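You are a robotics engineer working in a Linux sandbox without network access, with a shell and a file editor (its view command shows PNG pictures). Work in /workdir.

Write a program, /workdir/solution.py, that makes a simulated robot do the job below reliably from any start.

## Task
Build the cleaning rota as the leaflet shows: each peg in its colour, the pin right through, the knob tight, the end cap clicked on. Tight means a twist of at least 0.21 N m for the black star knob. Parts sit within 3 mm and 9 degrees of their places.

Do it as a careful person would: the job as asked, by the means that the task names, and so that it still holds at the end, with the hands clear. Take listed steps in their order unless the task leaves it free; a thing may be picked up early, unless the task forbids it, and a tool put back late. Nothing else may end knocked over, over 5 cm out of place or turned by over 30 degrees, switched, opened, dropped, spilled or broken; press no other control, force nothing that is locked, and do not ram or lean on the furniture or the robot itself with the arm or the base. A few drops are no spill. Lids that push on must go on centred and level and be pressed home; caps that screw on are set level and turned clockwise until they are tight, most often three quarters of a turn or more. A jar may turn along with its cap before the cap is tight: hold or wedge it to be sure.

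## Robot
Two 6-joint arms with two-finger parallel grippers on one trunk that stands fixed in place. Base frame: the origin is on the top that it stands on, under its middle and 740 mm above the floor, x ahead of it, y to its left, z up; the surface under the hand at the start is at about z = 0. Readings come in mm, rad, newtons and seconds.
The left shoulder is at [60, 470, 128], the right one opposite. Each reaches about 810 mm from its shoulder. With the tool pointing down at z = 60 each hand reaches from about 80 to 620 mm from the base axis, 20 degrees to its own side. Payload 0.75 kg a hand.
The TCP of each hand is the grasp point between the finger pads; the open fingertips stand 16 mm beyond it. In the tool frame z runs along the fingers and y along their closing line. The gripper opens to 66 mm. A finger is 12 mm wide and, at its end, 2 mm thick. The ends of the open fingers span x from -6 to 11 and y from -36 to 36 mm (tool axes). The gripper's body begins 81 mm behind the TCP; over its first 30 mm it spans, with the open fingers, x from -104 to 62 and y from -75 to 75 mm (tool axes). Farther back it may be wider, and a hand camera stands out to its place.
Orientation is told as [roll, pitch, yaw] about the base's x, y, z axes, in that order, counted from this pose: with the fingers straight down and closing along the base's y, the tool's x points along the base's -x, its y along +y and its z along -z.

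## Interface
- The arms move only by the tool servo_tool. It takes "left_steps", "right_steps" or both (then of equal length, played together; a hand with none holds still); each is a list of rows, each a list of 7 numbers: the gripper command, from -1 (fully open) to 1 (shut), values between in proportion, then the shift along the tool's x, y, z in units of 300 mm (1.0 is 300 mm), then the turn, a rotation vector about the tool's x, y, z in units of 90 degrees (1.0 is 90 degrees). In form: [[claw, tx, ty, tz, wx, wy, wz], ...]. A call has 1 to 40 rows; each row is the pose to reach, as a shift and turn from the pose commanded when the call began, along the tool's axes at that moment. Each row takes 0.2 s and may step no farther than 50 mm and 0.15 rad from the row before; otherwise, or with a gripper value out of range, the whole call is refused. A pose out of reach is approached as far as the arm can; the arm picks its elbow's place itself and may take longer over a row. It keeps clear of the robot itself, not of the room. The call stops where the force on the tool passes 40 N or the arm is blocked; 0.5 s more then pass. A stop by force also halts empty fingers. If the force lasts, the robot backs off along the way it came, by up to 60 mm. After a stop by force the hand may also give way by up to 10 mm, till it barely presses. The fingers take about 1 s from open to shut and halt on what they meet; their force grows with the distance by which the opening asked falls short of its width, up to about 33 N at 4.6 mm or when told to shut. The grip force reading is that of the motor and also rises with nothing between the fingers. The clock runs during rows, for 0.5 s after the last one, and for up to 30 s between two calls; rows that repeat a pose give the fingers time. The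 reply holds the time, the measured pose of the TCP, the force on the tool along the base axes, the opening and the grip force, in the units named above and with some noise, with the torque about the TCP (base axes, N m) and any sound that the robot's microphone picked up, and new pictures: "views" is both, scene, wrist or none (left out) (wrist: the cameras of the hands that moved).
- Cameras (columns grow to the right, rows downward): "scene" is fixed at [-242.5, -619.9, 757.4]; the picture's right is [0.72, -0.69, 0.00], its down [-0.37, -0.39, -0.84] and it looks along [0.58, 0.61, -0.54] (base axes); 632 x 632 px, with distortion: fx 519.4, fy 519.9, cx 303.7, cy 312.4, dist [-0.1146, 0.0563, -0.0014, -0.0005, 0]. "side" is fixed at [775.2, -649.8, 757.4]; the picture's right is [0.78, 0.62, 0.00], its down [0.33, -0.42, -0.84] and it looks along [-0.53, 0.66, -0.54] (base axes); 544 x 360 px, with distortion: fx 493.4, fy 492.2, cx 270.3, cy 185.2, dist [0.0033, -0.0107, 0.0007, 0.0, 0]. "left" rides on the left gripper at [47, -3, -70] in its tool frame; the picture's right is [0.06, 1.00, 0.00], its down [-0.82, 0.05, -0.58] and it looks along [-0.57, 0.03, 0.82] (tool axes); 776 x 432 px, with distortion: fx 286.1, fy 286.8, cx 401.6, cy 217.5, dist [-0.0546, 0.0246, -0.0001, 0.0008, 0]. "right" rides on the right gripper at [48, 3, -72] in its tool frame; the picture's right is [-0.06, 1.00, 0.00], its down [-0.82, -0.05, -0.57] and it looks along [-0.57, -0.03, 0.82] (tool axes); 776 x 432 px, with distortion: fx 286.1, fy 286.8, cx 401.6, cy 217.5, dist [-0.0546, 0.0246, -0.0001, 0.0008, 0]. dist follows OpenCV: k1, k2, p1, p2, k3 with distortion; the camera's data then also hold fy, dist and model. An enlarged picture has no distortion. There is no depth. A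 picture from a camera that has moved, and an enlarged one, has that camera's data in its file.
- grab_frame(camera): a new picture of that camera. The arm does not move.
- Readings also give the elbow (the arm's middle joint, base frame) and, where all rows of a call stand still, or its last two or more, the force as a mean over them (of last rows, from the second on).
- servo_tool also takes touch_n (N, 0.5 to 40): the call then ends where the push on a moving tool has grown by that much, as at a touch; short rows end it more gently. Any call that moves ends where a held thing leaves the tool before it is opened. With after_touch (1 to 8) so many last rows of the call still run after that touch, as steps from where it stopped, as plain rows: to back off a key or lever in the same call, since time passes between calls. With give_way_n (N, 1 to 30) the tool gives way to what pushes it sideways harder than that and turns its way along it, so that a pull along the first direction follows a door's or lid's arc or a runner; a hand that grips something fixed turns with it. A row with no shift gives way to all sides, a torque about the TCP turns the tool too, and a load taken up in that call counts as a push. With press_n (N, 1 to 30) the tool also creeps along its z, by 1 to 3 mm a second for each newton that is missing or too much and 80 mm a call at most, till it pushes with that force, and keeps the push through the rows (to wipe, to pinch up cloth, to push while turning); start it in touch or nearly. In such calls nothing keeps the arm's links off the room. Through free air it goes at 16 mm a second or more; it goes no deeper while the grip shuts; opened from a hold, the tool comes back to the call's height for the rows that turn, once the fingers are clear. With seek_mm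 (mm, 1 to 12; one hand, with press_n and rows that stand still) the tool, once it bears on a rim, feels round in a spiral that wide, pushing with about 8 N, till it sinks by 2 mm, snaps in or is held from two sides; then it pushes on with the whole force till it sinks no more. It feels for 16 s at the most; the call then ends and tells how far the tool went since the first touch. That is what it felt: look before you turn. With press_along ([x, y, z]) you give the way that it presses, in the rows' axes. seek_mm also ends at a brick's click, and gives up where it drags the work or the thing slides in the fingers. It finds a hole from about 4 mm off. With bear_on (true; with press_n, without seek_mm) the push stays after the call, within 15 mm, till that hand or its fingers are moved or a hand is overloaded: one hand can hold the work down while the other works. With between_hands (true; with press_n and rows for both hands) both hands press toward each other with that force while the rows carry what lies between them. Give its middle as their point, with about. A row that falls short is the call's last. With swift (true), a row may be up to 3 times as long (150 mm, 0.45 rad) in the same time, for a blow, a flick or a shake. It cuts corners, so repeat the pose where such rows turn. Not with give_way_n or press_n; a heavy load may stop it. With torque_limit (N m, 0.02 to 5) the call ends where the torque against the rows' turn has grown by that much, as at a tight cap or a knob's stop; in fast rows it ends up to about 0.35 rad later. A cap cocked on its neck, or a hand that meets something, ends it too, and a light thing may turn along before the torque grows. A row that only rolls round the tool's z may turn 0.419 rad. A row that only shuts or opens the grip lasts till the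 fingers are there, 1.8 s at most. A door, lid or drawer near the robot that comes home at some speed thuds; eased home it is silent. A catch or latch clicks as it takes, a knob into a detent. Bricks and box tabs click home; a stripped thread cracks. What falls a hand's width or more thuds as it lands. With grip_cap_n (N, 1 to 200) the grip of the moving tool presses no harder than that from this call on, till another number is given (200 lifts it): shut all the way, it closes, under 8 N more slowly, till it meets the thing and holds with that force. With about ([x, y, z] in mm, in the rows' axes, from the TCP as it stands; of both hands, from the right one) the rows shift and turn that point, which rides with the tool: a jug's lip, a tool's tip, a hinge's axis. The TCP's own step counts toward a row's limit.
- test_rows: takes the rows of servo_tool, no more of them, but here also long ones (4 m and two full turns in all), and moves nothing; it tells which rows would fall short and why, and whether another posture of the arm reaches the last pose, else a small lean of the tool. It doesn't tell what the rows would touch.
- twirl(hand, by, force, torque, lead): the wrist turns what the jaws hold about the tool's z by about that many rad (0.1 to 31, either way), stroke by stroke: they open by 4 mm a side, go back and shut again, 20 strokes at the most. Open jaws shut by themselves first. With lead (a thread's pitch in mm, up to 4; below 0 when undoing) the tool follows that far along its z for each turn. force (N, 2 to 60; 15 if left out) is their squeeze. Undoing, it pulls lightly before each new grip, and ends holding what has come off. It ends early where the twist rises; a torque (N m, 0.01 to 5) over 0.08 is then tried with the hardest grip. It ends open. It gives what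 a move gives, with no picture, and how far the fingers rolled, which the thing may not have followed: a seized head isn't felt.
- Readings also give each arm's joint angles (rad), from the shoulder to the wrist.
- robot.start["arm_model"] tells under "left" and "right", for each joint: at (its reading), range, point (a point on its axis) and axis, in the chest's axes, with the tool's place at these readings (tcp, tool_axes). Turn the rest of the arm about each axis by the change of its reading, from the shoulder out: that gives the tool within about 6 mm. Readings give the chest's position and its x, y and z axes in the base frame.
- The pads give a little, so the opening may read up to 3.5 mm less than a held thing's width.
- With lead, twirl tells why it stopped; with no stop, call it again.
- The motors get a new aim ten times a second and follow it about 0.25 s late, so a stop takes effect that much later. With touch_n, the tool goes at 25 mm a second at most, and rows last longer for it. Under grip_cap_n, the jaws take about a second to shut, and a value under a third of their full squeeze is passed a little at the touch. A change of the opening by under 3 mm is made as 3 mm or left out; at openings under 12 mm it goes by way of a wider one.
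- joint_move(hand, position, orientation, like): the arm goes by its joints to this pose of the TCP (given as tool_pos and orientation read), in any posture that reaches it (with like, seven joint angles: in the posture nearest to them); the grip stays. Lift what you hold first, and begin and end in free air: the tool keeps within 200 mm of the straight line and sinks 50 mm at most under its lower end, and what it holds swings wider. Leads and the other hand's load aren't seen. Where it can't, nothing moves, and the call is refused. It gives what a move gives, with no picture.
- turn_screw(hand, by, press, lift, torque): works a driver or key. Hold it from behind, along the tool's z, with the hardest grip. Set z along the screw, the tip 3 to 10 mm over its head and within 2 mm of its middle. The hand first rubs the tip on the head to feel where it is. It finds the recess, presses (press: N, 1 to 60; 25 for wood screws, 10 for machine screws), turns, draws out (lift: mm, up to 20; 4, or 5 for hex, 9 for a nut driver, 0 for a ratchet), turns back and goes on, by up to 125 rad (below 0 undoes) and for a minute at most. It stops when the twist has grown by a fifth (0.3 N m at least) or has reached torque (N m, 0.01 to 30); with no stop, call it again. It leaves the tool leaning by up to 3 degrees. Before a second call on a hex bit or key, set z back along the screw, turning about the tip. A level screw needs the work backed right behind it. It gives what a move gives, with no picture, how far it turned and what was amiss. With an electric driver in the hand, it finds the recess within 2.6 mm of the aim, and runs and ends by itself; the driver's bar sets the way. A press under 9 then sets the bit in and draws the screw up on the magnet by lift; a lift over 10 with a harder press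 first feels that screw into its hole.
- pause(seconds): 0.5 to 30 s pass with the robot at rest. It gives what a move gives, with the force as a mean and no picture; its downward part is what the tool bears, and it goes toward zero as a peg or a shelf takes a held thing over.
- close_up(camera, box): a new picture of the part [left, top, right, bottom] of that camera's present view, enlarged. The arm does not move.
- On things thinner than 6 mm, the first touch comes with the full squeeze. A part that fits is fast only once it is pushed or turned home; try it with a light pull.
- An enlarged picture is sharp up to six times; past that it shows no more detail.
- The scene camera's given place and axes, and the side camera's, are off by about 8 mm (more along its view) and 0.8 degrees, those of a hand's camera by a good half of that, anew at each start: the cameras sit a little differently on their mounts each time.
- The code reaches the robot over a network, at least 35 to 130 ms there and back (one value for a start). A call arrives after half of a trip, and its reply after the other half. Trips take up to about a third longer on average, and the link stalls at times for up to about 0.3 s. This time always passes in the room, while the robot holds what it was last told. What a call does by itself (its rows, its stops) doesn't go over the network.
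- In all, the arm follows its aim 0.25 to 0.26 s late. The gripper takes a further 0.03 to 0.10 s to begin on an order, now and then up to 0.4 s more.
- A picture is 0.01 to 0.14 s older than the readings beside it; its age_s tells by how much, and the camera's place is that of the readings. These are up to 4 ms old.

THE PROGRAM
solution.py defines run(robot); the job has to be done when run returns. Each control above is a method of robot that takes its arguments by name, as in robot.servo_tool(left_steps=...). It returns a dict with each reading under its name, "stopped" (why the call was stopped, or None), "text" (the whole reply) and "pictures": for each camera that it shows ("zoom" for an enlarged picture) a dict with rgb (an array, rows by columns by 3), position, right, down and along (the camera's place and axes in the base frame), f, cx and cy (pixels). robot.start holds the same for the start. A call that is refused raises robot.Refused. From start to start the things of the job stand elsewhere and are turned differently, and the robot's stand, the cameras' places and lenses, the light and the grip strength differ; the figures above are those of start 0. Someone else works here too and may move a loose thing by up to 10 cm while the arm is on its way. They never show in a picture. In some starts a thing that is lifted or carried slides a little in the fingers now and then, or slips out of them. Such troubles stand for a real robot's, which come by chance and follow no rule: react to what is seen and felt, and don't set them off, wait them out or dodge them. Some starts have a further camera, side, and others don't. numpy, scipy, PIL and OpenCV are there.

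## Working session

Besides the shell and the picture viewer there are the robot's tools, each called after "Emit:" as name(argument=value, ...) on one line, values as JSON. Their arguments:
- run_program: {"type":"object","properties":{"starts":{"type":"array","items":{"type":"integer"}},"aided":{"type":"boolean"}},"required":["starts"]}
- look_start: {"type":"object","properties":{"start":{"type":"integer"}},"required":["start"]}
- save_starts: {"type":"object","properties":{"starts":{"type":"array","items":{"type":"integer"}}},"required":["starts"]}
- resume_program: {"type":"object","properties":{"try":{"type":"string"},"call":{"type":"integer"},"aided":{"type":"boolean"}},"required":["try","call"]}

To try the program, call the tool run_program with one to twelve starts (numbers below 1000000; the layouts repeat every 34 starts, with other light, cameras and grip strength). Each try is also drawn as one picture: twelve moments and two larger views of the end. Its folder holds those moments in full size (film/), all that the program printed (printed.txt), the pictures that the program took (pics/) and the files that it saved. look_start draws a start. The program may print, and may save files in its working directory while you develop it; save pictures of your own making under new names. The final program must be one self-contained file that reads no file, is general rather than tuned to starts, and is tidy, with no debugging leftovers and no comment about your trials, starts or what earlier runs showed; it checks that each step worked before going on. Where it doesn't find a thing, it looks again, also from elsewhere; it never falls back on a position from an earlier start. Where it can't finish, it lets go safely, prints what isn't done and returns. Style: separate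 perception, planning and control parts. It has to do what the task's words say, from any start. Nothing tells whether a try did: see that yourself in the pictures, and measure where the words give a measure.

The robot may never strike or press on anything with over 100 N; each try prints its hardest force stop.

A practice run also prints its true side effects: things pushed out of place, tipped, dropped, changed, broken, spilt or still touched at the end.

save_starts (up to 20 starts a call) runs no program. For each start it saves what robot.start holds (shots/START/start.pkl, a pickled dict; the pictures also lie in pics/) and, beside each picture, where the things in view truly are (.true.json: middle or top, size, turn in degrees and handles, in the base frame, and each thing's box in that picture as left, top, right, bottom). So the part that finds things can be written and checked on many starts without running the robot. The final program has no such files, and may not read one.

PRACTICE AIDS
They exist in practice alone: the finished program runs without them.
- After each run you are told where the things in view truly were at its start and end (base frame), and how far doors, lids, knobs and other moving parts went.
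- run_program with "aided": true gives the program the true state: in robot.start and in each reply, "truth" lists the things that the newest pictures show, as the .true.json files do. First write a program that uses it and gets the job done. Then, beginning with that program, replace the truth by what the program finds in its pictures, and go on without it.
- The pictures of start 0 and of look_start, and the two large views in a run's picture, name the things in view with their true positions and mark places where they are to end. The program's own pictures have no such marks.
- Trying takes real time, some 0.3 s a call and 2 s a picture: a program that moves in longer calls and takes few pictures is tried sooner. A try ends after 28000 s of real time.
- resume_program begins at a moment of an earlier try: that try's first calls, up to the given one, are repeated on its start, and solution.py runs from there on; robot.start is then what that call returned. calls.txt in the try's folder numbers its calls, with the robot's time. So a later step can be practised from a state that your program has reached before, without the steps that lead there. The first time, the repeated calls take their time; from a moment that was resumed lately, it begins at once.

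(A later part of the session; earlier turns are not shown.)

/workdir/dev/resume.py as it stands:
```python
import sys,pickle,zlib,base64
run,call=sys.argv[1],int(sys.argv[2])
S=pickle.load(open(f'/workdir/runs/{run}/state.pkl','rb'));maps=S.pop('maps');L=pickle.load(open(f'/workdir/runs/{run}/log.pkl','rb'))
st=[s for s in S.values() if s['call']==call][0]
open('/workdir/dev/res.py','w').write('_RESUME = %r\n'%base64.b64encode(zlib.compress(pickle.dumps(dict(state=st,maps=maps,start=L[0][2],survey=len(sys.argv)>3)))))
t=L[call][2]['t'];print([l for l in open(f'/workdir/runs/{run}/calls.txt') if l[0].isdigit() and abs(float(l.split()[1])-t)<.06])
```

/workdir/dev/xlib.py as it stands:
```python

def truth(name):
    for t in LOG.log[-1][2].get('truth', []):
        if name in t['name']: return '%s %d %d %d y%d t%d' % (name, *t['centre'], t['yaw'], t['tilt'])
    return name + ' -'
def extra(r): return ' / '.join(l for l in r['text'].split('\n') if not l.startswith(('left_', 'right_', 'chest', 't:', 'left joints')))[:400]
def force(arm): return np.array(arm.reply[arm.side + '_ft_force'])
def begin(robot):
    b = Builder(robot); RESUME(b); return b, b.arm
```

```bash
cd /workdir && cat src/80_build.py; cat dev/build.sh dev/trace.py dev/xlib.py dev/resume.py dev/res.py
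```

```text
# ======================================================================================
# Control: the job
# ======================================================================================

class Builder:
    """Works through the leaflet with one arm at a time."""

    def __init__(self, robot):
        self.arms = [Arm(robot, side) for side in STATIONS]
        self.hands = [arm.hand for arm in self.arms]
        self.scene = Scene(make_parts(), [arm.chain.shoulder for arm in self.arms])
        self.arm, self.held, self.load = self.arms[1], None, None
        self.surveys, self.calibrated = 0, False

    # ---- moving about

    def use(self, hand):
        if hand is not self.arm.hand:
            self.go(PARKED)
            self.arm = self.arms[self.hands.index(hand)]

    def go(self, goal):
        """Takes the arm round the obstacles to a posture, or to a pose of its tool."""
        arm = self.arm
        body = Body(arm.hand, max(arm.opening, arm.asked_opening), self.scene.obstacles(), self.load)
        route = body.route(arm.angles, goal if goal.ndim == 1 else arm.hand.solve(goal))
        if route is None:
            raise Setback("there is no free way")
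        arm.travel(route)

    def back_off(self):
        """Lifts the hand out of whatever it is at, and off the post if it is near."""
        arm, board = self.arm, self.scene.board.place
        tip = apply(arm.tool, PAD)
        by_post = board is not None and length((tip - board[:3, 3])[:2]) < 90
        rise = (POST_TOP + 35 if by_post else 55) - tip[2]
        if rise > 0:
            arm.slide(rise * UP)

    # ---- looking

    def tour(self, postures):
        """Views from those of the postures that the arm can get to."""
        views, self.arm.asked_opening = [], Arm.WIDE
        for posture in postures:
            with contextlib.suppress(Setback):
                self.go(posture)
                views.append(self.arm.look())
        return views

    def survey(self):
        """Looks over the table with both hands, each time from slightly different places."""
        views, swing = [], (0, 3, -3)[self.surveys % 3]
        self.surveys += 1
        for arm in self.arms[::-1]:
            self.use(arm.hand)
            views += self.tour(station(arm.chain, bearing + swing, *rest) for bearing, *rest in STATIONS[arm.side])
            arm.hand.table = table_colour([view for view in views if view.hand is arm.hand])
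        TRACE("SURVEY", len(views))  # DEV
        if not self.calibrated:
            calibrate(self.hands, views)
            self.scene.find_board(Votes(views))
            calibrate(self.hands, views, self.scene.board.place)
            self.calibrated = True
        votes = Votes(views)
        self.scene.find_board(votes)
        if any(part.built and not part.captive for part in self.scene.parts):
            self.inspect()
        self.scene.take_stock(votes)
        TRACE("found", *["%s %.2f" % (p.name[:3], p.score if p.place is not None else -1) for p in self.scene.parts if not p.built])  # DEV

    def over_post(self, height, roll):
        """Chooses the arm nearest to the post, and gives its posture that points down on it."""
        spot = apply(self.scene.board.place, height * UP)
        self.use(min(self.hands, key=lambda hand: length(hand.chain.shoulder - spot)))
        return above(self.arm.hand, spot, roll)

    def inspect(self):
        """Looks at the rota from three sides. Returns the parts that are no longer in their places."""
        views = self.tour([self.over_post(170, roll) for roll in (-2.0, 0, 2.0)])
        if not views or not self.scene.track(self.scene.board, views, [2, 2, 0.7, 0.1, 0.1, 1], 0.25):
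            raise Setback("the board is not where it was")
        return self.scene.review(views)

    def sight(self, thing, view, close_up=None):
        """Makes sure of the place of the board or of a built part."""
        screens = [Thing(self.load.shape, view.tool @ self.load.place)] if self.load else []
        spread = [0.5, 0.5, 0.7, 2, 2, 2] if thing.shape is POINTER else [1.5, 1.5, 0.7, 0.1, 0.1, 1]
        if not self.scene.track(thing, [view], spread, 0.25, screens, close_up):
            raise Setback(f"the {thing.name} is not where it was")

    def check_load(self, view, close_up=None):
        if not self.grips(self.held):
            raise Setback("it has slipped in the fingers")
        self.load.place = track_load(self.load, view, close_up)

    # ---- taking and putting down

    def grips(self, part):
        return -4 < self.arm.opening - part.width < 2

    def take(self, part, transfer):
        arm, grip = self.arm, transfer.grip
        arm.asked_opening = transfer.opening
        self.go(shifted(part.place @ grip, 45 * UP))
        turn = 3 if part.yaws or abs(part.place[2, 2]) < 0.9 else 0
        least = (0.22 if part.shape is PIN else 0.3) * 0.7 ** part.doubts(part.middle)
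        if not self.scene.track(part, [arm.look()], [2, 2, 0.2, 0, 0, turn], least):
            part.refuted += (part.middle,)
            raise Setback("it is not where it was")
        tool = part.place @ grip
        arm.travel(arm.hand.solve(shifted(tool, np.outer([28, 20], UP))))
        for height in (12, 5, 0.3):
            miss = arm.approach(PAD, apply(tool, PAD) + height * UP)
        if miss[2] < -0.8:
            arm.approach(PAD, apply(tool, PAD))
        arm.set_fingers(0)
        held = inverse(arm.tool) @ part.place
        TRACE("  shut", arm.opening, apply(held, apply(grip, PAD)) - PAD, miss)  # DEV
        if not self.grips(part):
            arm.set_fingers(transfer.opening)
            raise Setback("the fingers missed it")
        held[1, 3] -= apply(held, apply(grip, PAD))[1]
        self.held, self.load, part.place, part.handled = part, Thing(part.shape, held), None, True
        arm.slide(35 * UP)
        track_load(self.load, arm.look())  # DEV

    def carry(self, places, drop, rise):
        """Brings the load above the handiest of some places, and returns that place."""
        place = handiest(self.held, self.load.place, places, self.arm.hand, self.scene.obstacles(), drop, rise)
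        if place is None:
            raise Setback("it cannot be set down as it is held")
        self.go(shifted(place, rise * UP) @ inverse(self.load.place))
        return place

    def level(self, place, *heights):
        """Turns the load as it is to be at a place, and comes down through some heights above it."""
        self.arm.travel(self.arm.hand.solve(shifted(place, np.outer(heights, UP)) @ inverse(self.load.place)))

    def release(self, place, rise=45):
        self.arm.set_fingers(self.arm.opening + FINGER_ROOM + 1.5)
        self.held.place, self.held, self.load = place, None, None
        self.arm.slide(rise * UP, step=20)

    def put_down(self, places):
        part, place = self.held, self.carry(places, 0, 20)
        self.load.place = track_load(self.load, self.arm.look())
        self.level(place, 16, 8)
        for height in (3, -0.3):
            self.arm.approach(self.load.place[:3, 3], place[:3, 3] + height * UP)
        self.release(place)
        if not self.scene.track(part, [self.arm.look()], [3, 3, 0.2, 0, 0, 5], 0.2):
            raise Setback("it did not stay where it was put")

    def free_hand(self):
        """Gets the hand clear, and puts what it still holds on the table."""
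        self.back_off()
        if self.held and self.arm.opening < 2:
            self.held = self.load = None
        if self.held:
            part, obstacles = self.held, self.scene.obstacles()
            places = rests(part, self.hands, obstacles)
            if handiest(part, self.load.place, places, self.arm.hand, obstacles, 0, 20) is None:
                places = rests_as_held(self.load, self.hands, obstacles)
            self.put_down(places)

    # ---- fitting

    def line_up(self, closely):
        """Measures the load and what it goes into, from the same view."""
        part, view = self.held, self.arm.look()
        close_up = self.arm.close_up(view, apply(view.tool, self.load.middle)) if closely else None
        self.check_load(view, close_up)
        for name in dict((("board", 0), *part.guides)):
            self.sight(self.scene.named[name], view, close_up if name == "disc" else None)

    def hover(self, part):
        """Holds a peg right over its hole, so that it can drop in without jolting the loose disc."""
        for height in (3.5, 2, 0.7):
            miss = self.arm.approach(self.load.place[:3, 3], self.scene.lane(part, part.entry + height))
            TRACE("  hover", height, miss)  # DEV
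            if length(miss[:2]) < 0.45:
                return True
        return False

    def lower(self, part, aside):
        """Lowers the load along its lane, entering a little aside of it. Returns False if it is held up."""
        heights = np.linspace(part.entry - 4.5, part.drop, int((part.entry - part.drop) / 8) + 2)
        for height in (part.entry + 2, part.entry - 0.5, *heights):
            miss = self.arm.approach(self.load.place[:3, 3], self.scene.lane(part, height) + aside)
            TRACE("  down", height, miss, self.arm.push)  # DEV
            if miss[2] < -2.2 and height - miss[2] > part.drop + 3:
                return False
        return True

    def insert(self, part):
        arm, scene = self.arm, self.scene
        attitude = self.carry(scene.goal(part), part.drop, part.entry + 15)[:3, :3]
        for attempt in range(6):
            self.line_up(closely=False)
            self.level(pose(scene.lane(part, part.entry), attitude), 13, 6.5)
            self.line_up(closely=part.shape.radius < 35)
            TRACE("  lined", scene.lane(part, part.entry) - apply(arm.tool, self.load.place[:3, 3]), np.degrees(vector_of(attitude @ (arm.tool @ self.load.place)[:3, :3].T)))  # DEV
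            if self.hover(part) if part.is_peg else self.lower(part, rot(2, 2.4 * attempt)[0] * (attempt > 1)):
                break
            arm.slide((scene.lane(part, part.entry + 15) - apply(arm.tool, self.load.place[:3, 3])) * UP)
        else:
            raise Setback("it does not go in")
        self.release(scene.goal(part, part.guides[0][0]), max(45, part.entry - part.drop + 15))
        part.built, view = True, arm.look()
        if part.captive:
            scene.track(part, [view], [0.5, 0.5, 2, 5, 5, 3] if part.shape is POINTER else [0.7, 0.7, 1.5, 0.2, 0.2, 2], 0.25)
        elif not scene.confirm(part, [view]) and self.inspect():
            raise Setback("it is not in its place")

    def twist(self, angle, limit):
        """Takes a new grip on the knob and turns it clockwise. Returns whether the twist reached the limit."""
        arm, knob = self.arm, self.scene.named["knob"]
        arm.roll(-ROLL_REACH - arm.angles[5])
        self.sight(self.scene.board, arm.look())
        target = apply(self.scene.goal(knob), -1.5 * UP)
        for _ in range(3):
            if length(arm.approach(FINGER_END, target)[:2]) < 0.6:
                break
        arm.set_fingers(0)
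        stopped = self.grips(knob) and arm.roll(angle, torque_limit=limit)
        TRACE("  twist", angle, stopped, arm.angles[5] + ROLL_REACH, "%.2f" % arm.reply[arm.side + "_ft_torque"][2], arm.opening, target - apply(arm.tool, FINGER_END), np.array(arm.reply[arm.side + "_ft_force"]), truth("knob"), truth("board"))  # DEV
        arm.ease()
        arm.set_fingers(knob.width + 8)
        return stopped

    def tighten(self, knob):
        """Runs the knob down its thread, pulls it up hard, and tests that it then bears more than the twist asked."""
        posture = self.over_post(POST_TOP + 35, -ROLL_REACH)
        self.arm.asked_opening = knob.width + 8
        self.go(posture)
        for _ in range(14):
            if self.twist(2 * ROLL_REACH, 0.12):
                self.twist(0.6, TIGHT + 0.11)
                if self.twist(0.5, TIGHT + 0.02):
                    break
        else:
            raise Setback("it does not get tight")
        self.arm.slide(50 * UP)
        knob.place = self.scene.goal(knob)
        if not self.scene.confirm(knob, [self.arm.look()]):
            TRACE("KNOB UNCONFIRMED")  # DEV

    def click(self, cap):
        """Presses the cap home with the shut fingertips."""
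        posture = self.over_post(POST_TOP + 45, 0)
        arm = self.arm
        arm.asked_opening = 0
        self.go(posture)
        self.sight(self.scene.board, arm.look())
        for height in (12, 6, 2):
            arm.approach(FINGER_TIP, apply(self.scene.goal(cap), (CAP.height + height) * UP))
        for _ in range(16):
            if "snap" in arm.sounds or arm.push > 33:
                break
            arm.slide(-1.5 * UP, FINGER_TIP)
            TRACE("  press", apply(arm.tool, FINGER_TIP) - apply(self.scene.goal(cap), CAP.height * UP), np.array(arm.reply[arm.side + "_ft_force"]))  # DEV
        clicked = "snap" in arm.sounds or arm.push > 33
        arm.ease()
        arm.slide(25 * UP)
        if not clicked:
            raise Setback("it did not click")

    # ---- the whole job

    def install(self, part):
        for _ in range(5):
            if part.built:
                break
            if part.place is None:
                raise Setback("it is not to be seen")
            transfer = plan_transfer(part, self.scene.goal(part), self.hands, self.scene.obstacles(part))
            if transfer is None:
                raise Setback("the fingers cannot get at it")
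            self.use(transfer.hand)
            TRACE(part.name.upper(), self.arm.side, np.degrees(np.arctan2(transfer.grip[2, 0], -transfer.grip[2, 2])), transfer.cost, "relay" * (transfer.rest is not None), STATE(self))  # DEV
            self.take(part, transfer)
            self.arm.sounds = ""
            if transfer.rest is None:
                self.insert(part)
            else:
                self.put_down(transfer.rest)
        else:
            raise Setback("no grip on it suits its place")
        if part.shape is KNOB:
            self.tighten(part)
        if part.shape is CAP:
            self.click(part)
        part.done = True

    def next_part(self):
        """The first part that is not done. The pegs may go in any order, so a troublesome one waits."""
        todo = [part for part in self.scene.parts if not part.done]
        if todo and todo[0].is_peg:
            return min((part for part in todo if part.is_peg), key=lambda part: part.setbacks)
        return todo[0] if todo else None

    def build(self):
        """After every setback, frees the hand and takes stock of the table anew."""
        for _ in range(16):
            part = self.scene.board
            try:
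                self.free_hand()
                self.survey()
                while part := self.next_part():
                    self.install(part)
                    upcoming = self.next_part()
                    if (upcoming is None or part.is_peg and not upcoming.is_peg) and self.inspect():
< truncated lines 316-441 >
.../dyXsZilaQCTJ6gwyu+U99OAy0+hRykPrGzeP8y+D1Xxx1Mpn87qVH7gPvkejOIG+rRC9XBLlHW3jH/Ma+Bb5XKPswOHZf1MsrQxTCuUPdoHSjfB7q0G8vL83RPPwCqz57e2UVX0VYhJZA7YWV6WVqk+NXyu5bwSv7SD2DrF6DSzWRdAwpU3EaQvx3Uq1jOZypav5rwCrh9C+ZAbvPtgCWXWlBvYgsk5Y+b8WWXcwzOeqY91VMvXLYLUA56ZdRBkGIngz7/4Swy+6RDPO2FH0fgXgdaWIEX7exZt5PZirHJVbf78lb5j2U15++bzsPOLT2/B7F2FLaynr61Fs/broRpwaC5u6PlgB9lqwSufjsfoZaIyUqWWY0s+IU7mGmct7/DZg62+VyWoDYs5SXGc5h/Uu1RtsDFYcHKkmen4YhR48x9iJVjGxVZ3vrDa6k5Uy5RK2nq6WUaXzfK1JW6U36msQdX/JkmElb/ClIKdW3AYxL1OuDVnPJs1YijMq605JXmtgX4vpXkASPGI/76ZqNuHVagJ322+FqY3q3XTBlvpBaRK2kAcPpwJ9QwM47UI0EmUkIk59GedZklpnVa7+bsLn6/4RvH5lkdpNI1SbImiY0tYg2eZ9qqlVyLA1VUlWW2mc4T5YSZexlGqadaN1jaUe4RdLLF/rkBUVTdSjzh9WvwjTR9iCW7njduP3DayZjbVuqHFaqdamMb1Fd7N3EUumwO61wR8tRqzvE0mwbB9YdeLyECWsMuIQWzzAOb0pPkX0UAPG5P2AbJFGVeLCq8AlWkoIUyLVkUu1MqjvEgcmqBE3XNHx5wn00wheu4O6OUbG7mFKTa6/ofzf96gax2y35qdbktV2XNtAxdU0qhQqK2qPpQVYIs3ytWrhD01sVWeO1TvuO+54emrar2SrXnDXAB+1Gf83gMQyNVn9VmkOqleJB6UNai8sY5yWpLm0bIhraVT3sY3W8IRpI7bwtfI+1XbMx+c31AGVa5VaBzzgWj2GbWEfsR/ZBn4CFi+LZvIOCBcovYjzeRTxgYd4NXC+Eq1a5t3gqxneyRn4rhVUYdUTpl0R5aH6rBXiCCz3BezlJmzpPexrkbEcfi+DPS0EpxXY52mr5t8dqi4zMT2DI3g1rauUvCscSaGc9mD5e3T/6ju7PsaM6yec66/QWzbQCP7XQauswJ00jmTbyLN8rQarbuBEbWKmWJXjky7DmnJw5FMTwF0eYsli/J8HEmO0G7CZxUFVguEhNQ+s1cGHbdG6NB/UA/KatDOah9aIC5MfdFaoMkptoO3nal6tUfPDph7X/brGKuEBL+PF/GM+wNcjlm+Dx5EDmypjvQ+pksHI2ubLQ2qbt4O5lhGVMiNVN2+mCpo3sXwX7LZfDGIvy7EtF1WVL8T292E/x8FpA3pd85mLj2qaT0zP2KyONdsjlFNpUeXdK9Ofnu22/LRLzp/rpgzrsu7UPspomAOrObbyrD5cRkVXcOUmtqozx6oLHG2BNe1VXVqV1gzu/NqgFqUP4ncXqCqFzYwKKgUM1+GTVXqOXqiX6vv0CmgfXuXpLj1Kb8OnDWGqwhpxOL4hbL9UqwXfcu0ivQ6krmbbYFV/YBo/iIgyFr7pGcQHSTg7H6A1t4LXJsQWH1IG5ir4pvtw1orgp8rza4CzVPR7y+GjxIUpcv34OCy3nPpJF9bNwTYK4QV50F8ewlWrNWT1sE9gT29anPZNuhbq2Kx2jKFwUvuIVLNu62y35addPxtm7b6bROtxtKlytKnxVA5Oq6w6963jjCsM1UyxKmemDJFX2gWvtEg/BM+0Tm/A/7WgcLO+RO8IIa8NHOfgk1a9Tx/Uo1kMexaKYdHMr9/BWh4wnBemNFDfBIt7BusOaEn43KOf1juw7hr2GjvGOmFVC/gZeMAp+G6NsHkuEHSR2nw3PbFspbFAktoGnN/TOG8nqOr5AXAmz3QpmAtVUUSVYDl55t/Ceoex/gka2/ch9iSfb35Gd2O/otjxHt1PmnyF8bFZHatyYzipgb39bEerMy45f+47orWVsr6cpto240m2kzqqrhy4fzFxq5gpV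uXMlDpY01Ugs0N/hsWz59hKthr/PwcKf9IbYTWHyfOA4T79OaaxXPYqWPsd6TW2ka1jbqwxCGJ7wnQNvm4OeF2FtfeB0hasv5glM04VoC6zAcb5fn41mMtmAfyOA2Az0PpHPxPpCMtDdm3UvdbIlWJG330dzYx/SowOX/+xWL0zhkbu1dzn01nJeK7JnO16L5hJYuIaQ030BLx90vcvZo5VOTMlB9a0VY8Bbb8FeVvhmW7Dz9/hLw3s9oWMi/dhKQc+2c3esUbtmXUTK9nbbBeY1YjzUC0Dv01gvBbU+mBNV+CY19EWjrFL7C5L5lv5KatK3AnKZZMHn+PmPGq1Y7M6lkb2D1PtHWz9LZLX6yFZ126r559IslfvmfT9iwVrm+DFxRnXhUckijZYohR+G4Q42DV9ue7VOtV0tVppdVe6uNOXlZ9RvabmHyc3f7UBnqv0SFeDzN3Y4jGqaSqrmr4LHsvYBnwSH9RK9htQXMlOsvPsAmLNj0kf4fV5vFfJtpO1DdUGsBnD7sBjjseWOCzwNubF1utZM+tlMTyXV8Kq/siz0AtdEHdFIuLR47B8s31Fp3btbVbnlwK8Tr769XeTvn+xYO0VxFtLjRZRLpJEO6/ga/jXoMnNWmAXK7Qu1aW+r9xx17hynYNZnozmNf3PTc6uxoAk6ZH+DpZRjmu/xP5MuoTX9exPbC94WxfUq7Ce1fjkKrvBvmBfWmNtv8TrG2DvYzD+zogx87uxZQ7v2AFqf4e1D2KbF7DsbfY91VP08Au8m8eJV6iqj1+kwn+ohccx21dzatfdZnX+aXDCJ+cjNdmrdM3YaSw3bgqvWCk6+UGezv8CajTWqq/SK7VelasnFZ/7jCvfGeOozvCvqUmanF39DSzlq7CflbCMzWCuMzjyXfJ3GfweBGEBvQPSPsYnX8N7vc/6wZtUP173Yp0boDBQafxdmukiLfOr6FGWwaZqNB+tDO+9T7T+hf2VpcADPsnb+ELB0Qs1wK4uNzYZhxEhPF7sOBc0aExVs33EtqZXj8HqpOxqGeh52/JJv2bfhvAn57B0gtbzllcsdRb29hY4/Z4NsCG20Mp3vJAPsR+w/G1a+iy84fdxbJWg0guP97fwgp+FZV2Do90AK11GxH8E4r9nCfxVXk3VB9JEiTgjboslxnrjLaNxSk9NbNmaS5opVv8Ebs6DwBuwcz+Av2i+mBQN/gZA7G32ueUVSzXD372L92U+8mU8gSeSEvA6mv+IT27A6l4ArX/CsR0EqbtgSdchyo0GrSvwO52s+Hai9TLFqxvgz1/i93mSKBA14qaV07wO0bzMx2CPj7U1/zRTPnAz+LsFIr8FgTGgLtmaQ5aM1/Eg8AcQODw3tJfmf8aCzxQcQRZ3keS8tARa9ja29mfQegqW+iBiXXmvidOzHPksVj4PkneBXwPDlbCssqY453sRsfbypSLPymgja4V8QJkVJvc0y5atuaWZYvU+Ys3vyVIuA38usLOWxPE6HcTGwsMdrsQzxBZby62FRcy16snmUsbyZbDEd+HZyntMZ8HqOyByC2JUBz338es/6YP64pBnNjIz2QDL4mX8DL/NY6gO7aeij7KaHzdajK8mNZ7Llq25ppliVdaYXEZ20sWz+UaezwtI+XidC2LTycYOKwVWdC3Ve97Ct/Ji0la8zsYnMfx72N5bsKznwerbZFV/w1azxeyOfodGSfhBq7wnnMu2YolmK4f2Sd5OdWi94qLwiURjk1FlXJvk2EtbtuaaZopV04pmUzWALbBxHvikUh68LgaRr8BmhioXDBdQPnJz/rY5u9uL9zjVr+wHrZ/Dv/0T7Op2thFHmMyeYa2UX7AFvP6kP4u4lYNiOWqpn63EXmv4LT7EVeERF0QP5TU/ZDRNavaRLVtzT58ZHiPRaBP7RYq4zSth3XphmTjr0NP0Ks2nZqtnFb+7wVXsXOGoz0h5ccXzk2PVw03tBXEHeTW4OUGqoZwL+4nacMklK/kxLHOSnyKdxOu9YN0FC/1XRL5fsEvsJFjdBvuZzpYxv96kN+in9Tr8NkdFrIEf7IWv/C1LRH9Qza/zAZ4lSsU5K1tyBeVPsVm1NR/VYpQbSUY7YrpU0cWPgIu77H14mHd0l16j9au5ar0y6G5yeZyrHc0ZhS/2T5LV8zygen6Bf8w/5U2kT/H6At49E0Hng0teJcmla0BxgNZeWNZ69i4ro+c1MlptBKnH9VoQ2wo/OIYs615Y37v01ObIiKc22cZblNfRZtVWuObHs+vHYHVy82x4qLp5L79L6sXrLn57DAWW9JHk0ldhX/fDE9Z4Ah+AH3wZltXLXqNxEJLVWr0KtNYFx+5rbDe7AKqXwaeWowz9PFUUi1OiQywyDGOf0WCzamuEBq2Zg5PX7MxcmilWI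+Uvfhz5eTtvwHEVI/ZNBK234Qcfo/HEK9kgYlU5x+40mO2wIlabVVtT1c+Up24qmp0ZwTfRfl8wOsQBkSa6EeFp/Fv2J0R9PTrTazW/ulH9SIlWWlwVTrejK6PmxeYXJucDl4rpUbZIAK9t8KQPwrpm8cXoS67iCHchZk1mPyFOlfN0OqhGhTni0GbV1tT00xTG2puanUwbM2VXr4jpUQ2iTS5ihY/qRJXxtTye32fNROs69hxbDF7lM9ZoxK/JiGInildtVm2N1MNJ1VgN1exksJqpe0tLjOlRj2gUlVSD8RG84fN8L9/Al4HWqzjKbfSUdRnlkFgGUtcgiv3NBPeBbVZtjZTf6Blz/n5kzU5myJli9XVjeiRrurfBhy2FdV2EI7zAvaA1Hkf5Z/YuPb1xg9HV+N9BNaA2sHfwyVjPVw/YrNoape9A31j55iLrm1mJWGfKB240pkcVVpW8BrFfrIcv3A1a98ITXsy/hq/7Ls2N28DkDLx1+J3LfssqYXPHGrd0yGbV1ih9Z3w1RhbXsdQ9KxHrTNnV6Tq+VuOEUWi8YPSJT3GM60WMuM3P8O08nf/IbrHz7CDbzl4DoblBHWSX2ffWDNZwVjfbrNqKoO+MjjGyo4+lr2al7t5M2dXpOr6bxlHYw6VGN2LOEhzjA/4p3w+7upB/wc7Sk1YO/zeZPRfU79if2JdsMTzlgyOyuNis2ookyeq1KanD+G5+sPpE7WqLcRhe8CKjTRwVefCBO/kJns+XwQM+z/bCnq5hz7JBvU/3BeVgu9nHiFjX8DL4yz6+UhSD8x6bVVtjaL6w+hjPV5+oXf3MOGAYxiNxBfGqKn6EVd3Ls/j37BJ7G6SuZM+wDhppWBtUDNuI3qaTxYPpk7yLJ4hCyuVts2orsp5iVp+oXb1mvGW4jAeiAR5wEo7wJH+Vx/BbrJq9ClJ/0pv0Q3qRnqfnBNWhp8PiXmZ/ZdnwE9p4rMgXp2xWbY0pm9Xp0RX46KnGXdC2SSwS1xGrZvH7rJ5tZ+nwfRt1D45zuS5rbwR0XH8WMet5dp9lYenrfBHWtFm1NbZsVqdHTcZOxNO3RZVYK/yIP7fwWH6DHcQRLmZNeqm+SvdrHVqz1hRUHmLW38Du3mbJfBdv4gsR59qs2hpb84XVuX4f+BOjxFhq3ES0moq+5Bhfi1i1nm1lyYhT94FUn9ao1WgVmjeoOFjb1czLbiBiLeaX+BC3WbU1nuYLq48x1/yJstpovG4sMa6IUrFU3OB7eTL/klWiLxnUj6M38Wl1mkfL07jmCqpLq4AXvI39mUXzAt7AH9ms2hpX84XVmcrhMl3HF4nVd9kGeMANVrW5Oq1KqwhRklXV/Gu2hlfwdp4kysUV8YhyjtYaV4w7k6qfZ+uXo6eY1SdsV4tG1Nv5GvH0a+w5eOlVeo4ep/fBknaEaJ++mP2OfcT+yjby89zP14sTokssNfKMA8aHxk3jG9uq2grTU8zqE7WrZrwaqLcjj+8uO8+2Mwd7hl3TD8G2unCkoWrRHewg62QruZff4kthkT8VD0UmtnPCaDK+Mvpsq2orTPOF1bker4azWsldvJ99zLzwglcwv36NKi/vC5O0qhfYAHuFn+EPOBdVVNExx3jLqDNajB7Db1tVW2GyWZ0ejWRV4z+wy6wSXrCsZuPXO8BruNLZO+wLlsg9/DqPE1tFg3ggUhH1HjU+wTm+N0v5N2zNXdmsTo+GWZU+ejXP5kPsFjtJOVzSYVtjWPQIvcbq2Q9sAz/JfVwVB8RNscjINsqN08ZnRrd9X8nWKNmsTo/CWT3Gc/lifhs+7kG2FbRq4HXNCL0NlpfxMn6VLxKF4pzwUXWMw8ZFO4u3rYiaL6zOn3tLKaILtjKfJ1C+pVNUg3XLiGrnr1lWNZufgFXNglW9LhYYBvqjD3CGbatqK5LmC6szVdd8uo6vCceXSOOqsoSPX4C9zOIL0Z9cpfqtsnLySH2JWLWMN8Gq5ttz4WxNQjIvxFTnms8Tu/pEWb0Cm/iCcVtUCtWaZ74BlvVHqm7zZ/ZxBP0Iq3qMd/M0+PXX7TEQtiaUHx7X1HK43JkvrD5RHziUVT9i0Er+Kmz/Yv49+wvrhA0drWW8mH8cHFloj4GwNZEeom1MLTda93xhddbs6o/8OizmVs55ItU7/z6iNPDczhOFh0YW2mMgbE2kn4x7aB9TUc98YXXW7OoAv8VP8l38FcSsiTyWx0RUPj/P+zkXR2lkoT0GwtZE+hnk9UxJvlnJjTaf7KqZzXs/34KY1QVPOLL28ma+SBSIBhpZaI+BsDWRBhEd3ZuSZqdKxnyyq0P8NtWh2sULRtVaHtYx3sVXinLRQiML7TEQtibW/Kg+NZ9YXSi6+af8BK8ArcWIWyPrAvfztfCAe2hkoT0Gw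tbEmh9VHecTq1HiLvzb87CcB+EJj6XrPAYe8AUxINYb++wxELYmpflQLXmujzEMZXWRuM9v8Y/5GdjWmjElPWCPaIYHXGhU2WMgbD01muv5lkJZjREPeCe/ClovjCM5D+6IuC1WUaxqj4Gw9bRoPrEaK37k3bCszeB1bJl5C+8JRrGqPQbC1tOiuZ5zNJTVOPGI+/ht3j6ulopicVE8EnkUq9pjIGw9LWo13jJWEQtZopcf45zfZyfZBubTs/Uz2oCar15SYpQOV7VzncOf0fJizcrZY3WpWAgv+C7vHVcpohzR6hLjdYpV7TEQtp4WzSdWE8QiMYB4dHypWLZdJGK9K1SB2h4DYevp0HxiNRER60L4weNrvagR3SLVqKBY1b6vZOtp0XxiNQlecAxs6/jaJM6Ie0I1qihWte8r2Xpa1A77k2p0iSPCJe7yGr6W97NTLJf16Tl6nTakblEvK/FKj+ukc6MjJnPgxaJ/mr37wCthWZdOqK00Eni9UUt3gG2rautp0dxndWcwL0QSWE2YUMWiUQyKPOMc3QG2raqtp0VznVWZw2U5jatKI1YnVqloElHGZuND+w6wradKcz1eDWV1JWidWLvEFbHIKDAa7FjV1lOl+WRXUyalcnFdxBqvG412rGrrqdL8YTV1yqzaVtXW06T5xOrk5BUtIs4oMj6xSbX1VGn+sDo5qxpqV2f73NqyNZ3qMA4YaUa3qBKq8PETPJt/z86y3zK/nqc3aFFasdqsrFD6XPXOLY6UzLS0FaueLKsy736g/urkJO8tLbFZtfXUaa7b1dC65pNTqc2qradSNqu2bM0PzfXnqzartmyZslm1ZWt+yGbVli2p2ctkaG7tZ1Igp+lDksxE/F1QTcH7rGZNRzPnaCCPoZlvSeZwsVm19bRqkBiRVPQZ9wyf8Y3RY3Qbd4yvjA6j3Wg1bhotxmfGNeMKaPkE7eqipUb8NTU1QVewpc+wxZvYslnJqpVkVqBrsWTWjpT7NPfYYHxoZRytEGniLj/BN/AB9hHbwp5lh3SflqtdUuNVr3LNXenKd65wNGfU/AJYNa9coE8bvnrm9btD19BUh3WuO/D6Dj6Vy3yDpWUNhe9o/YfBzM+mRvbFo/vTQJ9q7nt02+mg/bVbVzfQhq5QGzB/m60hILNVmO1i+DjNowwcp9mH//SLnZX0M779dzgjPTg7HThTLThvTWg/DUadcdqoNY4bVcYho8LYB1pKjSKj0NLreD01lUClxk5spxz+bIVxgFRBeou0z1I5yYNlS7De69hbgZFkdNDc0H5ezwt4DL/B3mbprFV3wQOO0rxqr5KreNzZrmSnL6s6o/CpZ3WQetg+unLdaNvtaOefWb2bvHbn6OqdwPU7ahy2zvMBXMnDuJ5HoeP4rNb4AEudw9INVt/bZLF0bUTN3WsWaSZjgV77Q0ju6QMosK8q7OGQdWUPWFd2n3U1S6ES+lkabA0ByTYhj68KW6nFUZnH1IT9Sobb8Q27LXK/+8XO9v2JSL2Ds9GCK9GIs38aZ70K520fzmARKMkz1hvMyES0mAgvdJGlJUbsFBUHLTWWYytJ2FaqkUZKJa0ivWApiZSIZeOw3hLsLcpot6oQX+DFPIF3smOIVX/SPXqPlqc1qy54wPFKnNvv7HVUZPEM/5rmF57uZzayssk9cPoV9a+hV+4QWr3ZrxYYm4yXrauXSmc803AZKv5mhmFk45McfJ6HpQqDfanJj8fqL8uD/abHYipAmuxBN0ObsH4OtB7bM7BdFXvItK5smnVlX7Cu5lIojn4uDbaGgF7A0iq2kENHU4L9vYVvchTcnsM3a8Q3bLGI9aHF/jJzU8nKU9243tdwPupwZqrQF3pw5TbjrDGcvySc0yhjQPSJHtEhWkSTpSuieYq6DrWIm6JNtIvbokt0k7pIt0kdltpJbVj2Ota7gr19Cu/XBZsqSU1GpHqSvQb/t1aPQ6w6pHrVH5QyeMBNrnrnWUdcVn969Zr+559uu/oTbGoPPKEW2J6LaM8nYM/eAkuvW1dO9q3L0dNFGY/EA3GXznI3ruFd4RP3oD686xcPxYB4JAbFomBfavKTaPWXScF+M9FiKkCa7EEXQINY/yHkx/b6sF0f9tBjXdlu68p2WFezBbpOP1uCrSGg21jvAY4mCttOQrtj+Bab0Q49aI+H8e3O4VuavHajxc5G9bPZlx+eRQdIvYhe+SjOy070ai/jTKXiuiwCo/dwvm+ClguiVhwRXlFiqVTsmqI8UDm2sB/cVWJbVaQjpErSAUsVpP1Y1oP1SrG3YpEqfPw838oTeS87i0j1OdYE/7dJcyFWTVcvKenKZnchotUtjobMs+nJa1Y85aw+hH35Cm33E+phD8MLKkHbXg+rtgosmb1rNxi5jn6uT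pygs1wljooavK6FTokz4hw+uSAaxEVc30BfavLTZvWX7cF+s81iKkCa7EEboYtYvw46h+2dwnZPYA9HrStbZV3ZA9bVLIc89LM82BoCOoJ1L+BYW0CtD+xH4VusgqXNgXdQgm93GN/yQ3zbz9Bav5mVqqKzr+/QT91EezkNi7oP/VgeOF2Fvm0Q17oLZ64R16AK57JY5AkuUkScpaWTyFISLjkGNkmsxDZSRRaspEpykbJIaZbMeSgplLcoAXuKE7Gii5/k+XwZ/xqkbmXJiFTz9A6tUOtVi9Vvld2Kz93nGnJGO1c4sjM3pl9OfdK1p540q35Y1VbY1DrEdwfQwxaA00xYP9m/+mDJrtOVOwpKdokCsZ7OsooruFZk46/1Ile8giu6SeTj00Ici8mQl/pS2ZseCJPZd+4n4rxEnexBt0KFWH8TlIft5WK72dgDt66sal3ZNOtqJlHGjCTrt9kaAlKx/lYcRSWYbUDP0YFvMYDzk4TeZz2+3U58yxP4tp+gtXbPSrXu2VcfeudrOAdHQerr6MUyYU8XGH3o3ZrRz9Xg6hTjLLpwZqMQLXbx65Zu8FtTVBvUzjv5bWyll9/lPtJdkpnduttSF+k2lm3Dejewt2Z+hOfyxfxL9ifYVElqoe7TPPB/q9V49SysqsddCQ/4sqMxqytjMG1jav9zT3e8+p1xBzamAe23AvHjJvSwL2D/D+F/tsE6mf3rVlw5maktRvxIZ9nH7/N+/oD7oR/5AH/Eh/hCXNcYXN0U6iUlWarFdKi4xV+gb5V5ahLQg8ZSvsYhbOcRtvcjtvsAe7hvXVmfdWW7raspqw20WVUHAq0hoPvYxlIwnQ32PbCyZ/At2uAXD4hYfDOGb1hKtH5o1SiYbW5mQ/cQAXwC/6ICNjUHcUIc+uUe2NMGcOpFr5mNqxgj/DjbzbyeV3OPpb3cO0XJOoYV/CCvBHfHeA0/QTJrph0jVVs6Qqqkiohe7MnDd3GN/5V9zqrZq/B+Jal+rVKL0xpUrn6hbIFVjXKnwAP2OnKyqjNq01ZIVp9qu/odWuwVRHGHyaYaaM+LjAfoYa+ghz0Kuyc5zQKDi6i2znX+MfQpv4pXt4iV23j3Lgh5AMIe8VgsKa1bKvk8ktdwViWlpu9j+jwrcfwyB7LMgvwjtnIf2+qmqiC3sIer2NOntD+z+tZ5fgpX+hhd1YPW1T1Ir44FdQHrdeNoFmHba8FrOb7FBXgH3fCHF+HbGfiW5fi2H6C1tiNinW1uZkM++BQN8H93wvvNBKkP4fleQa92APZ0PThdJPpxBS7hXHt5AeeIF00l85VTVAq0hqfzLO7ia3m2Vd07m7SWFPinkVxYcg3WWYl9JfL77BJ7m21gz7Jr+ma9T6vSkrQmNV/tVyqVFbCqZ1xt8IDdjp5MnpGW1vprm1Wb1adN38CTOgerWgg/YzlsapdoQsTgRRzjQpzoh3dyCXbPwzeCshjez76w9CW7PUX9BbrL7rPv2Y9sIfzZWFIMaTEp2tJC0hAbwLL3sc5fsPZ5VsYcbFA/rWfrPVoFSG1Wt6hDylmFK43uAZfL5YEH7MvyZvant7xYZLNqs/rUyWT1LZwJ1VgKq3obccIJnKlNuC6xiFDbcb6PwQd9BTZuMazbLUvTxapJqUnnX5mpH0mSU0npl9ib6f2uYB26R1+uN2n5iFTPwP/9FlY1Walwd7hiXLnOs4hWCzM702teHFhd8482qzarT5dsVqdHNqs2qzMtm9Xpkc2qzepMy2Z1emSzarM605ovrL7LNrJlrFUv1eP0Ri1PG1BPqi61V3mH7gK3uIac3Pm+ozYrO/NyeuGLNatr/sFm1Wb16ZLN6vTIZtVmdaY1X1idKR/45Pn/YL6o9db+fsd70fu829701h6oTX1v0T7vnvLyHdtr/9N7Ud4db3tr/6XxmQULvOJ5R6ZjyRs7Sr1F3j173igq37NPPP+vbsWd6Uh/XnE6Mnn6824Xy+RbzYX2vLlzx27vNu/OPbuxHNZ1qOlyE05n+vMZ8k+XtaD8b8+bJTtoKUbLyB/68MfePW/u/aP5ubURhX5aS+zfud37B/G8pmU6rVV27i7b8WZgq8HD3rVn527v89t2l72xYx9tzOVgdCxOXbV268xUXErg+OSfXP6SSyrWzna88fs9+7G2pmfiiygap19uRR7NmzvL/hB+dhz0jTIU3ZGpytOjZroDi4Wfn8Ae5Qmin/L0mAuGnJ8MOsu0LcfwDkecIfPwrW/hDCwUepKs1UadJfP9UafJ3KLb7Q6eJJWp4ScpcE2D3y5wmpxMnh86AXSenPKwS/6wY5/3eZyincHWYW4AP50uXTYhc5Ftb9Mh/KvTbBLmj63p1kE5R74ReHfr1tr3FnprXwq09ff+fVizrd1am/rSu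j+W02cvrfu3xlL576V13hp6seO9X41swLRGtrfi/32pcek7L2X/l6q0Z/7dK//XS9eLf7/xqx8++v92WDsIXClz8b7/Rf47HTyKl7LvlVo7iA1v2ebyH1nLZ39o7Sew4o73Qtp57UvrXv0vtJn34kY19pCvHDeqyZt7+eL8Z2+1/p/8peu3zIMJObyf8P6//Or3wa/1UvbQ7g+Ob/rGwFrPfbzYubovcCR0dc3T+Oot6+wd+O/Nw1/3zvPWUceG82Au/2a7/PflS58f+IN1/r2v0Ts73osbBQatMnw4RwIXIHjeY8MRMZf/ztpF9l3rmw2fyGdHEEMrBM/A9cCZv27tacd7MSH0hJz6+NEIhZz7+NEgjdjRHZzV7Vv+Q8jJ//n11P/a8v7roSd/18Gf/5+V//dL1//wP3mbdx18FDyYkLPvWmGe9M8PbLPOfoU/cPbDKTOv/lWrjV0PvFhX9DO9wJUdRk4uS4v7R5zA4TMZ9nVGLRf+8ajldsDeeN/8I84olpMmJ2r3Ns+O2veWvLnHu+353+/Z9ub22vf+mxK0gjfNK7TOe8hqLG/5rRf/fMj6nlH7dlZYS73xufXhnnXWi38NLPV3/7Ztf+1LnxeYH8Cw7XzDW/vPC95bUrpnj2wM5UUV4ZcouOofcYC7fvd3WCmm9I1t3uf3lW8r2fFm7a5CvEV73W6t8flLgVV/ZX3NXf8aWGZd4KPgi+cDy2z9O7nujrv0567/AX/984JdRdaKw4cTWH74cP6eztb2nftKQg7GEzhRhwPdW/qogyl53voo+GJt+MH8p0MTHExg+eGD+Xdv7tj+/Jt79nieL99RFnI83l9Zq2wOrCtGHY8a+Cj4YsOhsOMpiHw86xICy+eOulbP7nkT4O2IdEj7A4e0NXCuntAh/duON97Ys3/cs7T9yR5SbNmbO3bsjnhEneZKn/93gbWVKR/Ruq2fRzyiBQtGLj98RP/+92/8cfyr9qQbUvkf3yx/I+Ihlf8f1lq71j3+OdoQ+ZDGO0exv39jW8l/jnjVAivtvPv4R/QvC6Z+RPv/sNM7/mUTT/ayxcj+qFwa4LC+uiJwXt5NsF6M7qu1wFY3f269eD6wjHk4Wye6ZIHlhw9n8Rt7cMXKd+4OOZZ/s0zZ5//xkLXec6OOxRHYZPDFxvCL9VroxXoteCyf/yqwvHPUscR4t73xxvMle954Y1voqdlTbK2xPXCOVo06HHdgq8EXwfZlnppfhR5OpFMTWD70cHZ6wVc5bOuOSFeqKLBq9qjDKQx8NKohTNBwng8s/9tDIw/nWRMuGQ4//5937/l9yCG9sS58rZCGETyk/zaw5eCLzLAztG71RGcosPwfd7z399ve9BR59mzf8QYF5lHS96ZXz2zzWt78//h339f//UV48zn/9X//n/+3//X/H0prft/WTVeuuO9PmtHxI3EZL7BBWXx11yYJMaAuk+nbHb18ga0wcCUJa+4d4Mh3majZMcHdAcoAN+P2/+W6YDtrqpO7/ecek4Mr1sRgb9yBRe0X3t9pMTsI6AuOWw2eadXxqfjMDQpJWJVy2N2Bcfqx35eKr+FQC3QlOB/DXOngBwup2gQI44AHkhMwpVFcSEg6YBmsO+MJbSAXy0C6J5BM0glrZt+AGlPOB+nTQfqUE6HSlQug0pVsyNKwdFMJs6Wo2hgEgJ5kSazIhDe8MULXff8HJFfan0qskb4VKOVu/x6tH4Gj4Y0aSfh173+7XTzikWSqu/1JzuydPXVAkSv6zdVeylZQ3e6uFu9NrgN1BzatnMz90N0+iXUP4+I8fYh0W9BeGzNBE/f9RdeLJf4EeADV/dfzeLFcDuhHtuKczBRI96ITAoAN85LkAlwd8kwxaH+ZE9yHRO6a7Iea6m4fvFLLINQoEdg7XO/P2+LLCHEGXBTWNbEvgvRlIX6EqgWKQl25H+7KUmCuAHWzQBktawM0e+43+8DWu2PXcWDPLeiSyetZ4sg9tzhuP8Hbp5EzWrYbKIe578826s5teyORmrUJYs4gzmVZuxFOhGeSA/iz2AH8WQyHNKLPCpV2KPqAJJ3FDM4SSF3aspuQLipk/OAjeo+34hxSFiu6AxteSIEwHIqcoVks6wjCh5hZxB4lg1mZPXot46xLdM8WNX7w67Z/l/zRUSH6gPt+Y1givcJ5ZaqE1kyIdBAkOyF070fOYPs7IKMB7vsTTVheefWIIiXdrLMQH8IyV9Z5WLWEOeqSASmCUrMuIkIFnqn2R0AtsW+DpHuI1XBRuMugboBIt8HyCKbLSkt7WMqBzY4p7o63zvavXqeo2sOcXFA6xd3+cc3MOK7yoB6OgszkktIiYA4HVXCsxcDefyqYyQEfwcjgzuDzZmidkiHQPiVoioY3ozczkCPaw5RmMaWzA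yLGnCHp5+fn9R8IwIQ3Q8mUpE5nSAMhIO8AOC3EN0Po1e0OoNFvWIbHan4WCwsDA9AApZyKqqU6z+17vF6xmAg+2w+LUrABLCn55TjcB9Ov3S5289z36/trEo1CDbRu7rcuONdx6d6r/RAHJObk56XjN2DOIuWdf9of2e8NmqbYV/rY/ri3eadjwkOIAYxpU9wdGqzBvuphSq4A8op+w3iVQF4xdOCKKQ3Ea7CHyLGkZBZj8zcr3FoNXUX5Lzlhe/ffm9zeGnV5jf3xXTt62T6E7f+z8uMl3yQH1HBghTRWetiKElMyE4EM1sT01PhiYDRvzCjaoHBkTmnWNWByIyJaYb4Gu/pavsNZUPpVqYXE2+EK4uOt0Jbr+uKCtfZ/JIqvC316by+cePiydmrmfmLj7cehlFUJIa/sr2inSj6KWL6/qKvvySf5R/ZEx1t91p6SyRKP7Hkf6E5Y8GPh/olva+xN4yARnyXLAsqLhQ/BRRk04iolYTxQVGVDWv7QiCsEj22eJSbiFoOSy5fV+3s13vLuM5hpr+ss8/qRmdR+CO1lT2TEbQZl+Z+3S7PWkRFx04ocwHZUVEIikKWS+Ig7a+13cWLMuv2wiBMF57xCe2Ijbs3aG/Fl/q/s9/PNMV60Zbl9c6Dn3AY1EiLupZohxxqZR/Zrf8XkHv23yF4dxI0aMhG3tZFN5a6+dClogDSFqKIU5vFZIG9YdjiAo9CvhfSyUmX6/wl1v1/Yyy1/4aH3/zGqi4mIujlHFDYUZVy1P/nUfsn9fbf2p5yJ9T7B/pr4sjLrXiEwmz7Yfyk/nv2c5FP7o/2G5bqKD5Gjru4atEAER13BE0j0QKIuXQ25sKw7THRh6aZayjSLI9tefUHnhocvW/dDCks3eAAQGXVb/n7e5rrwdCkQ6AEA/VeMQw=='
```

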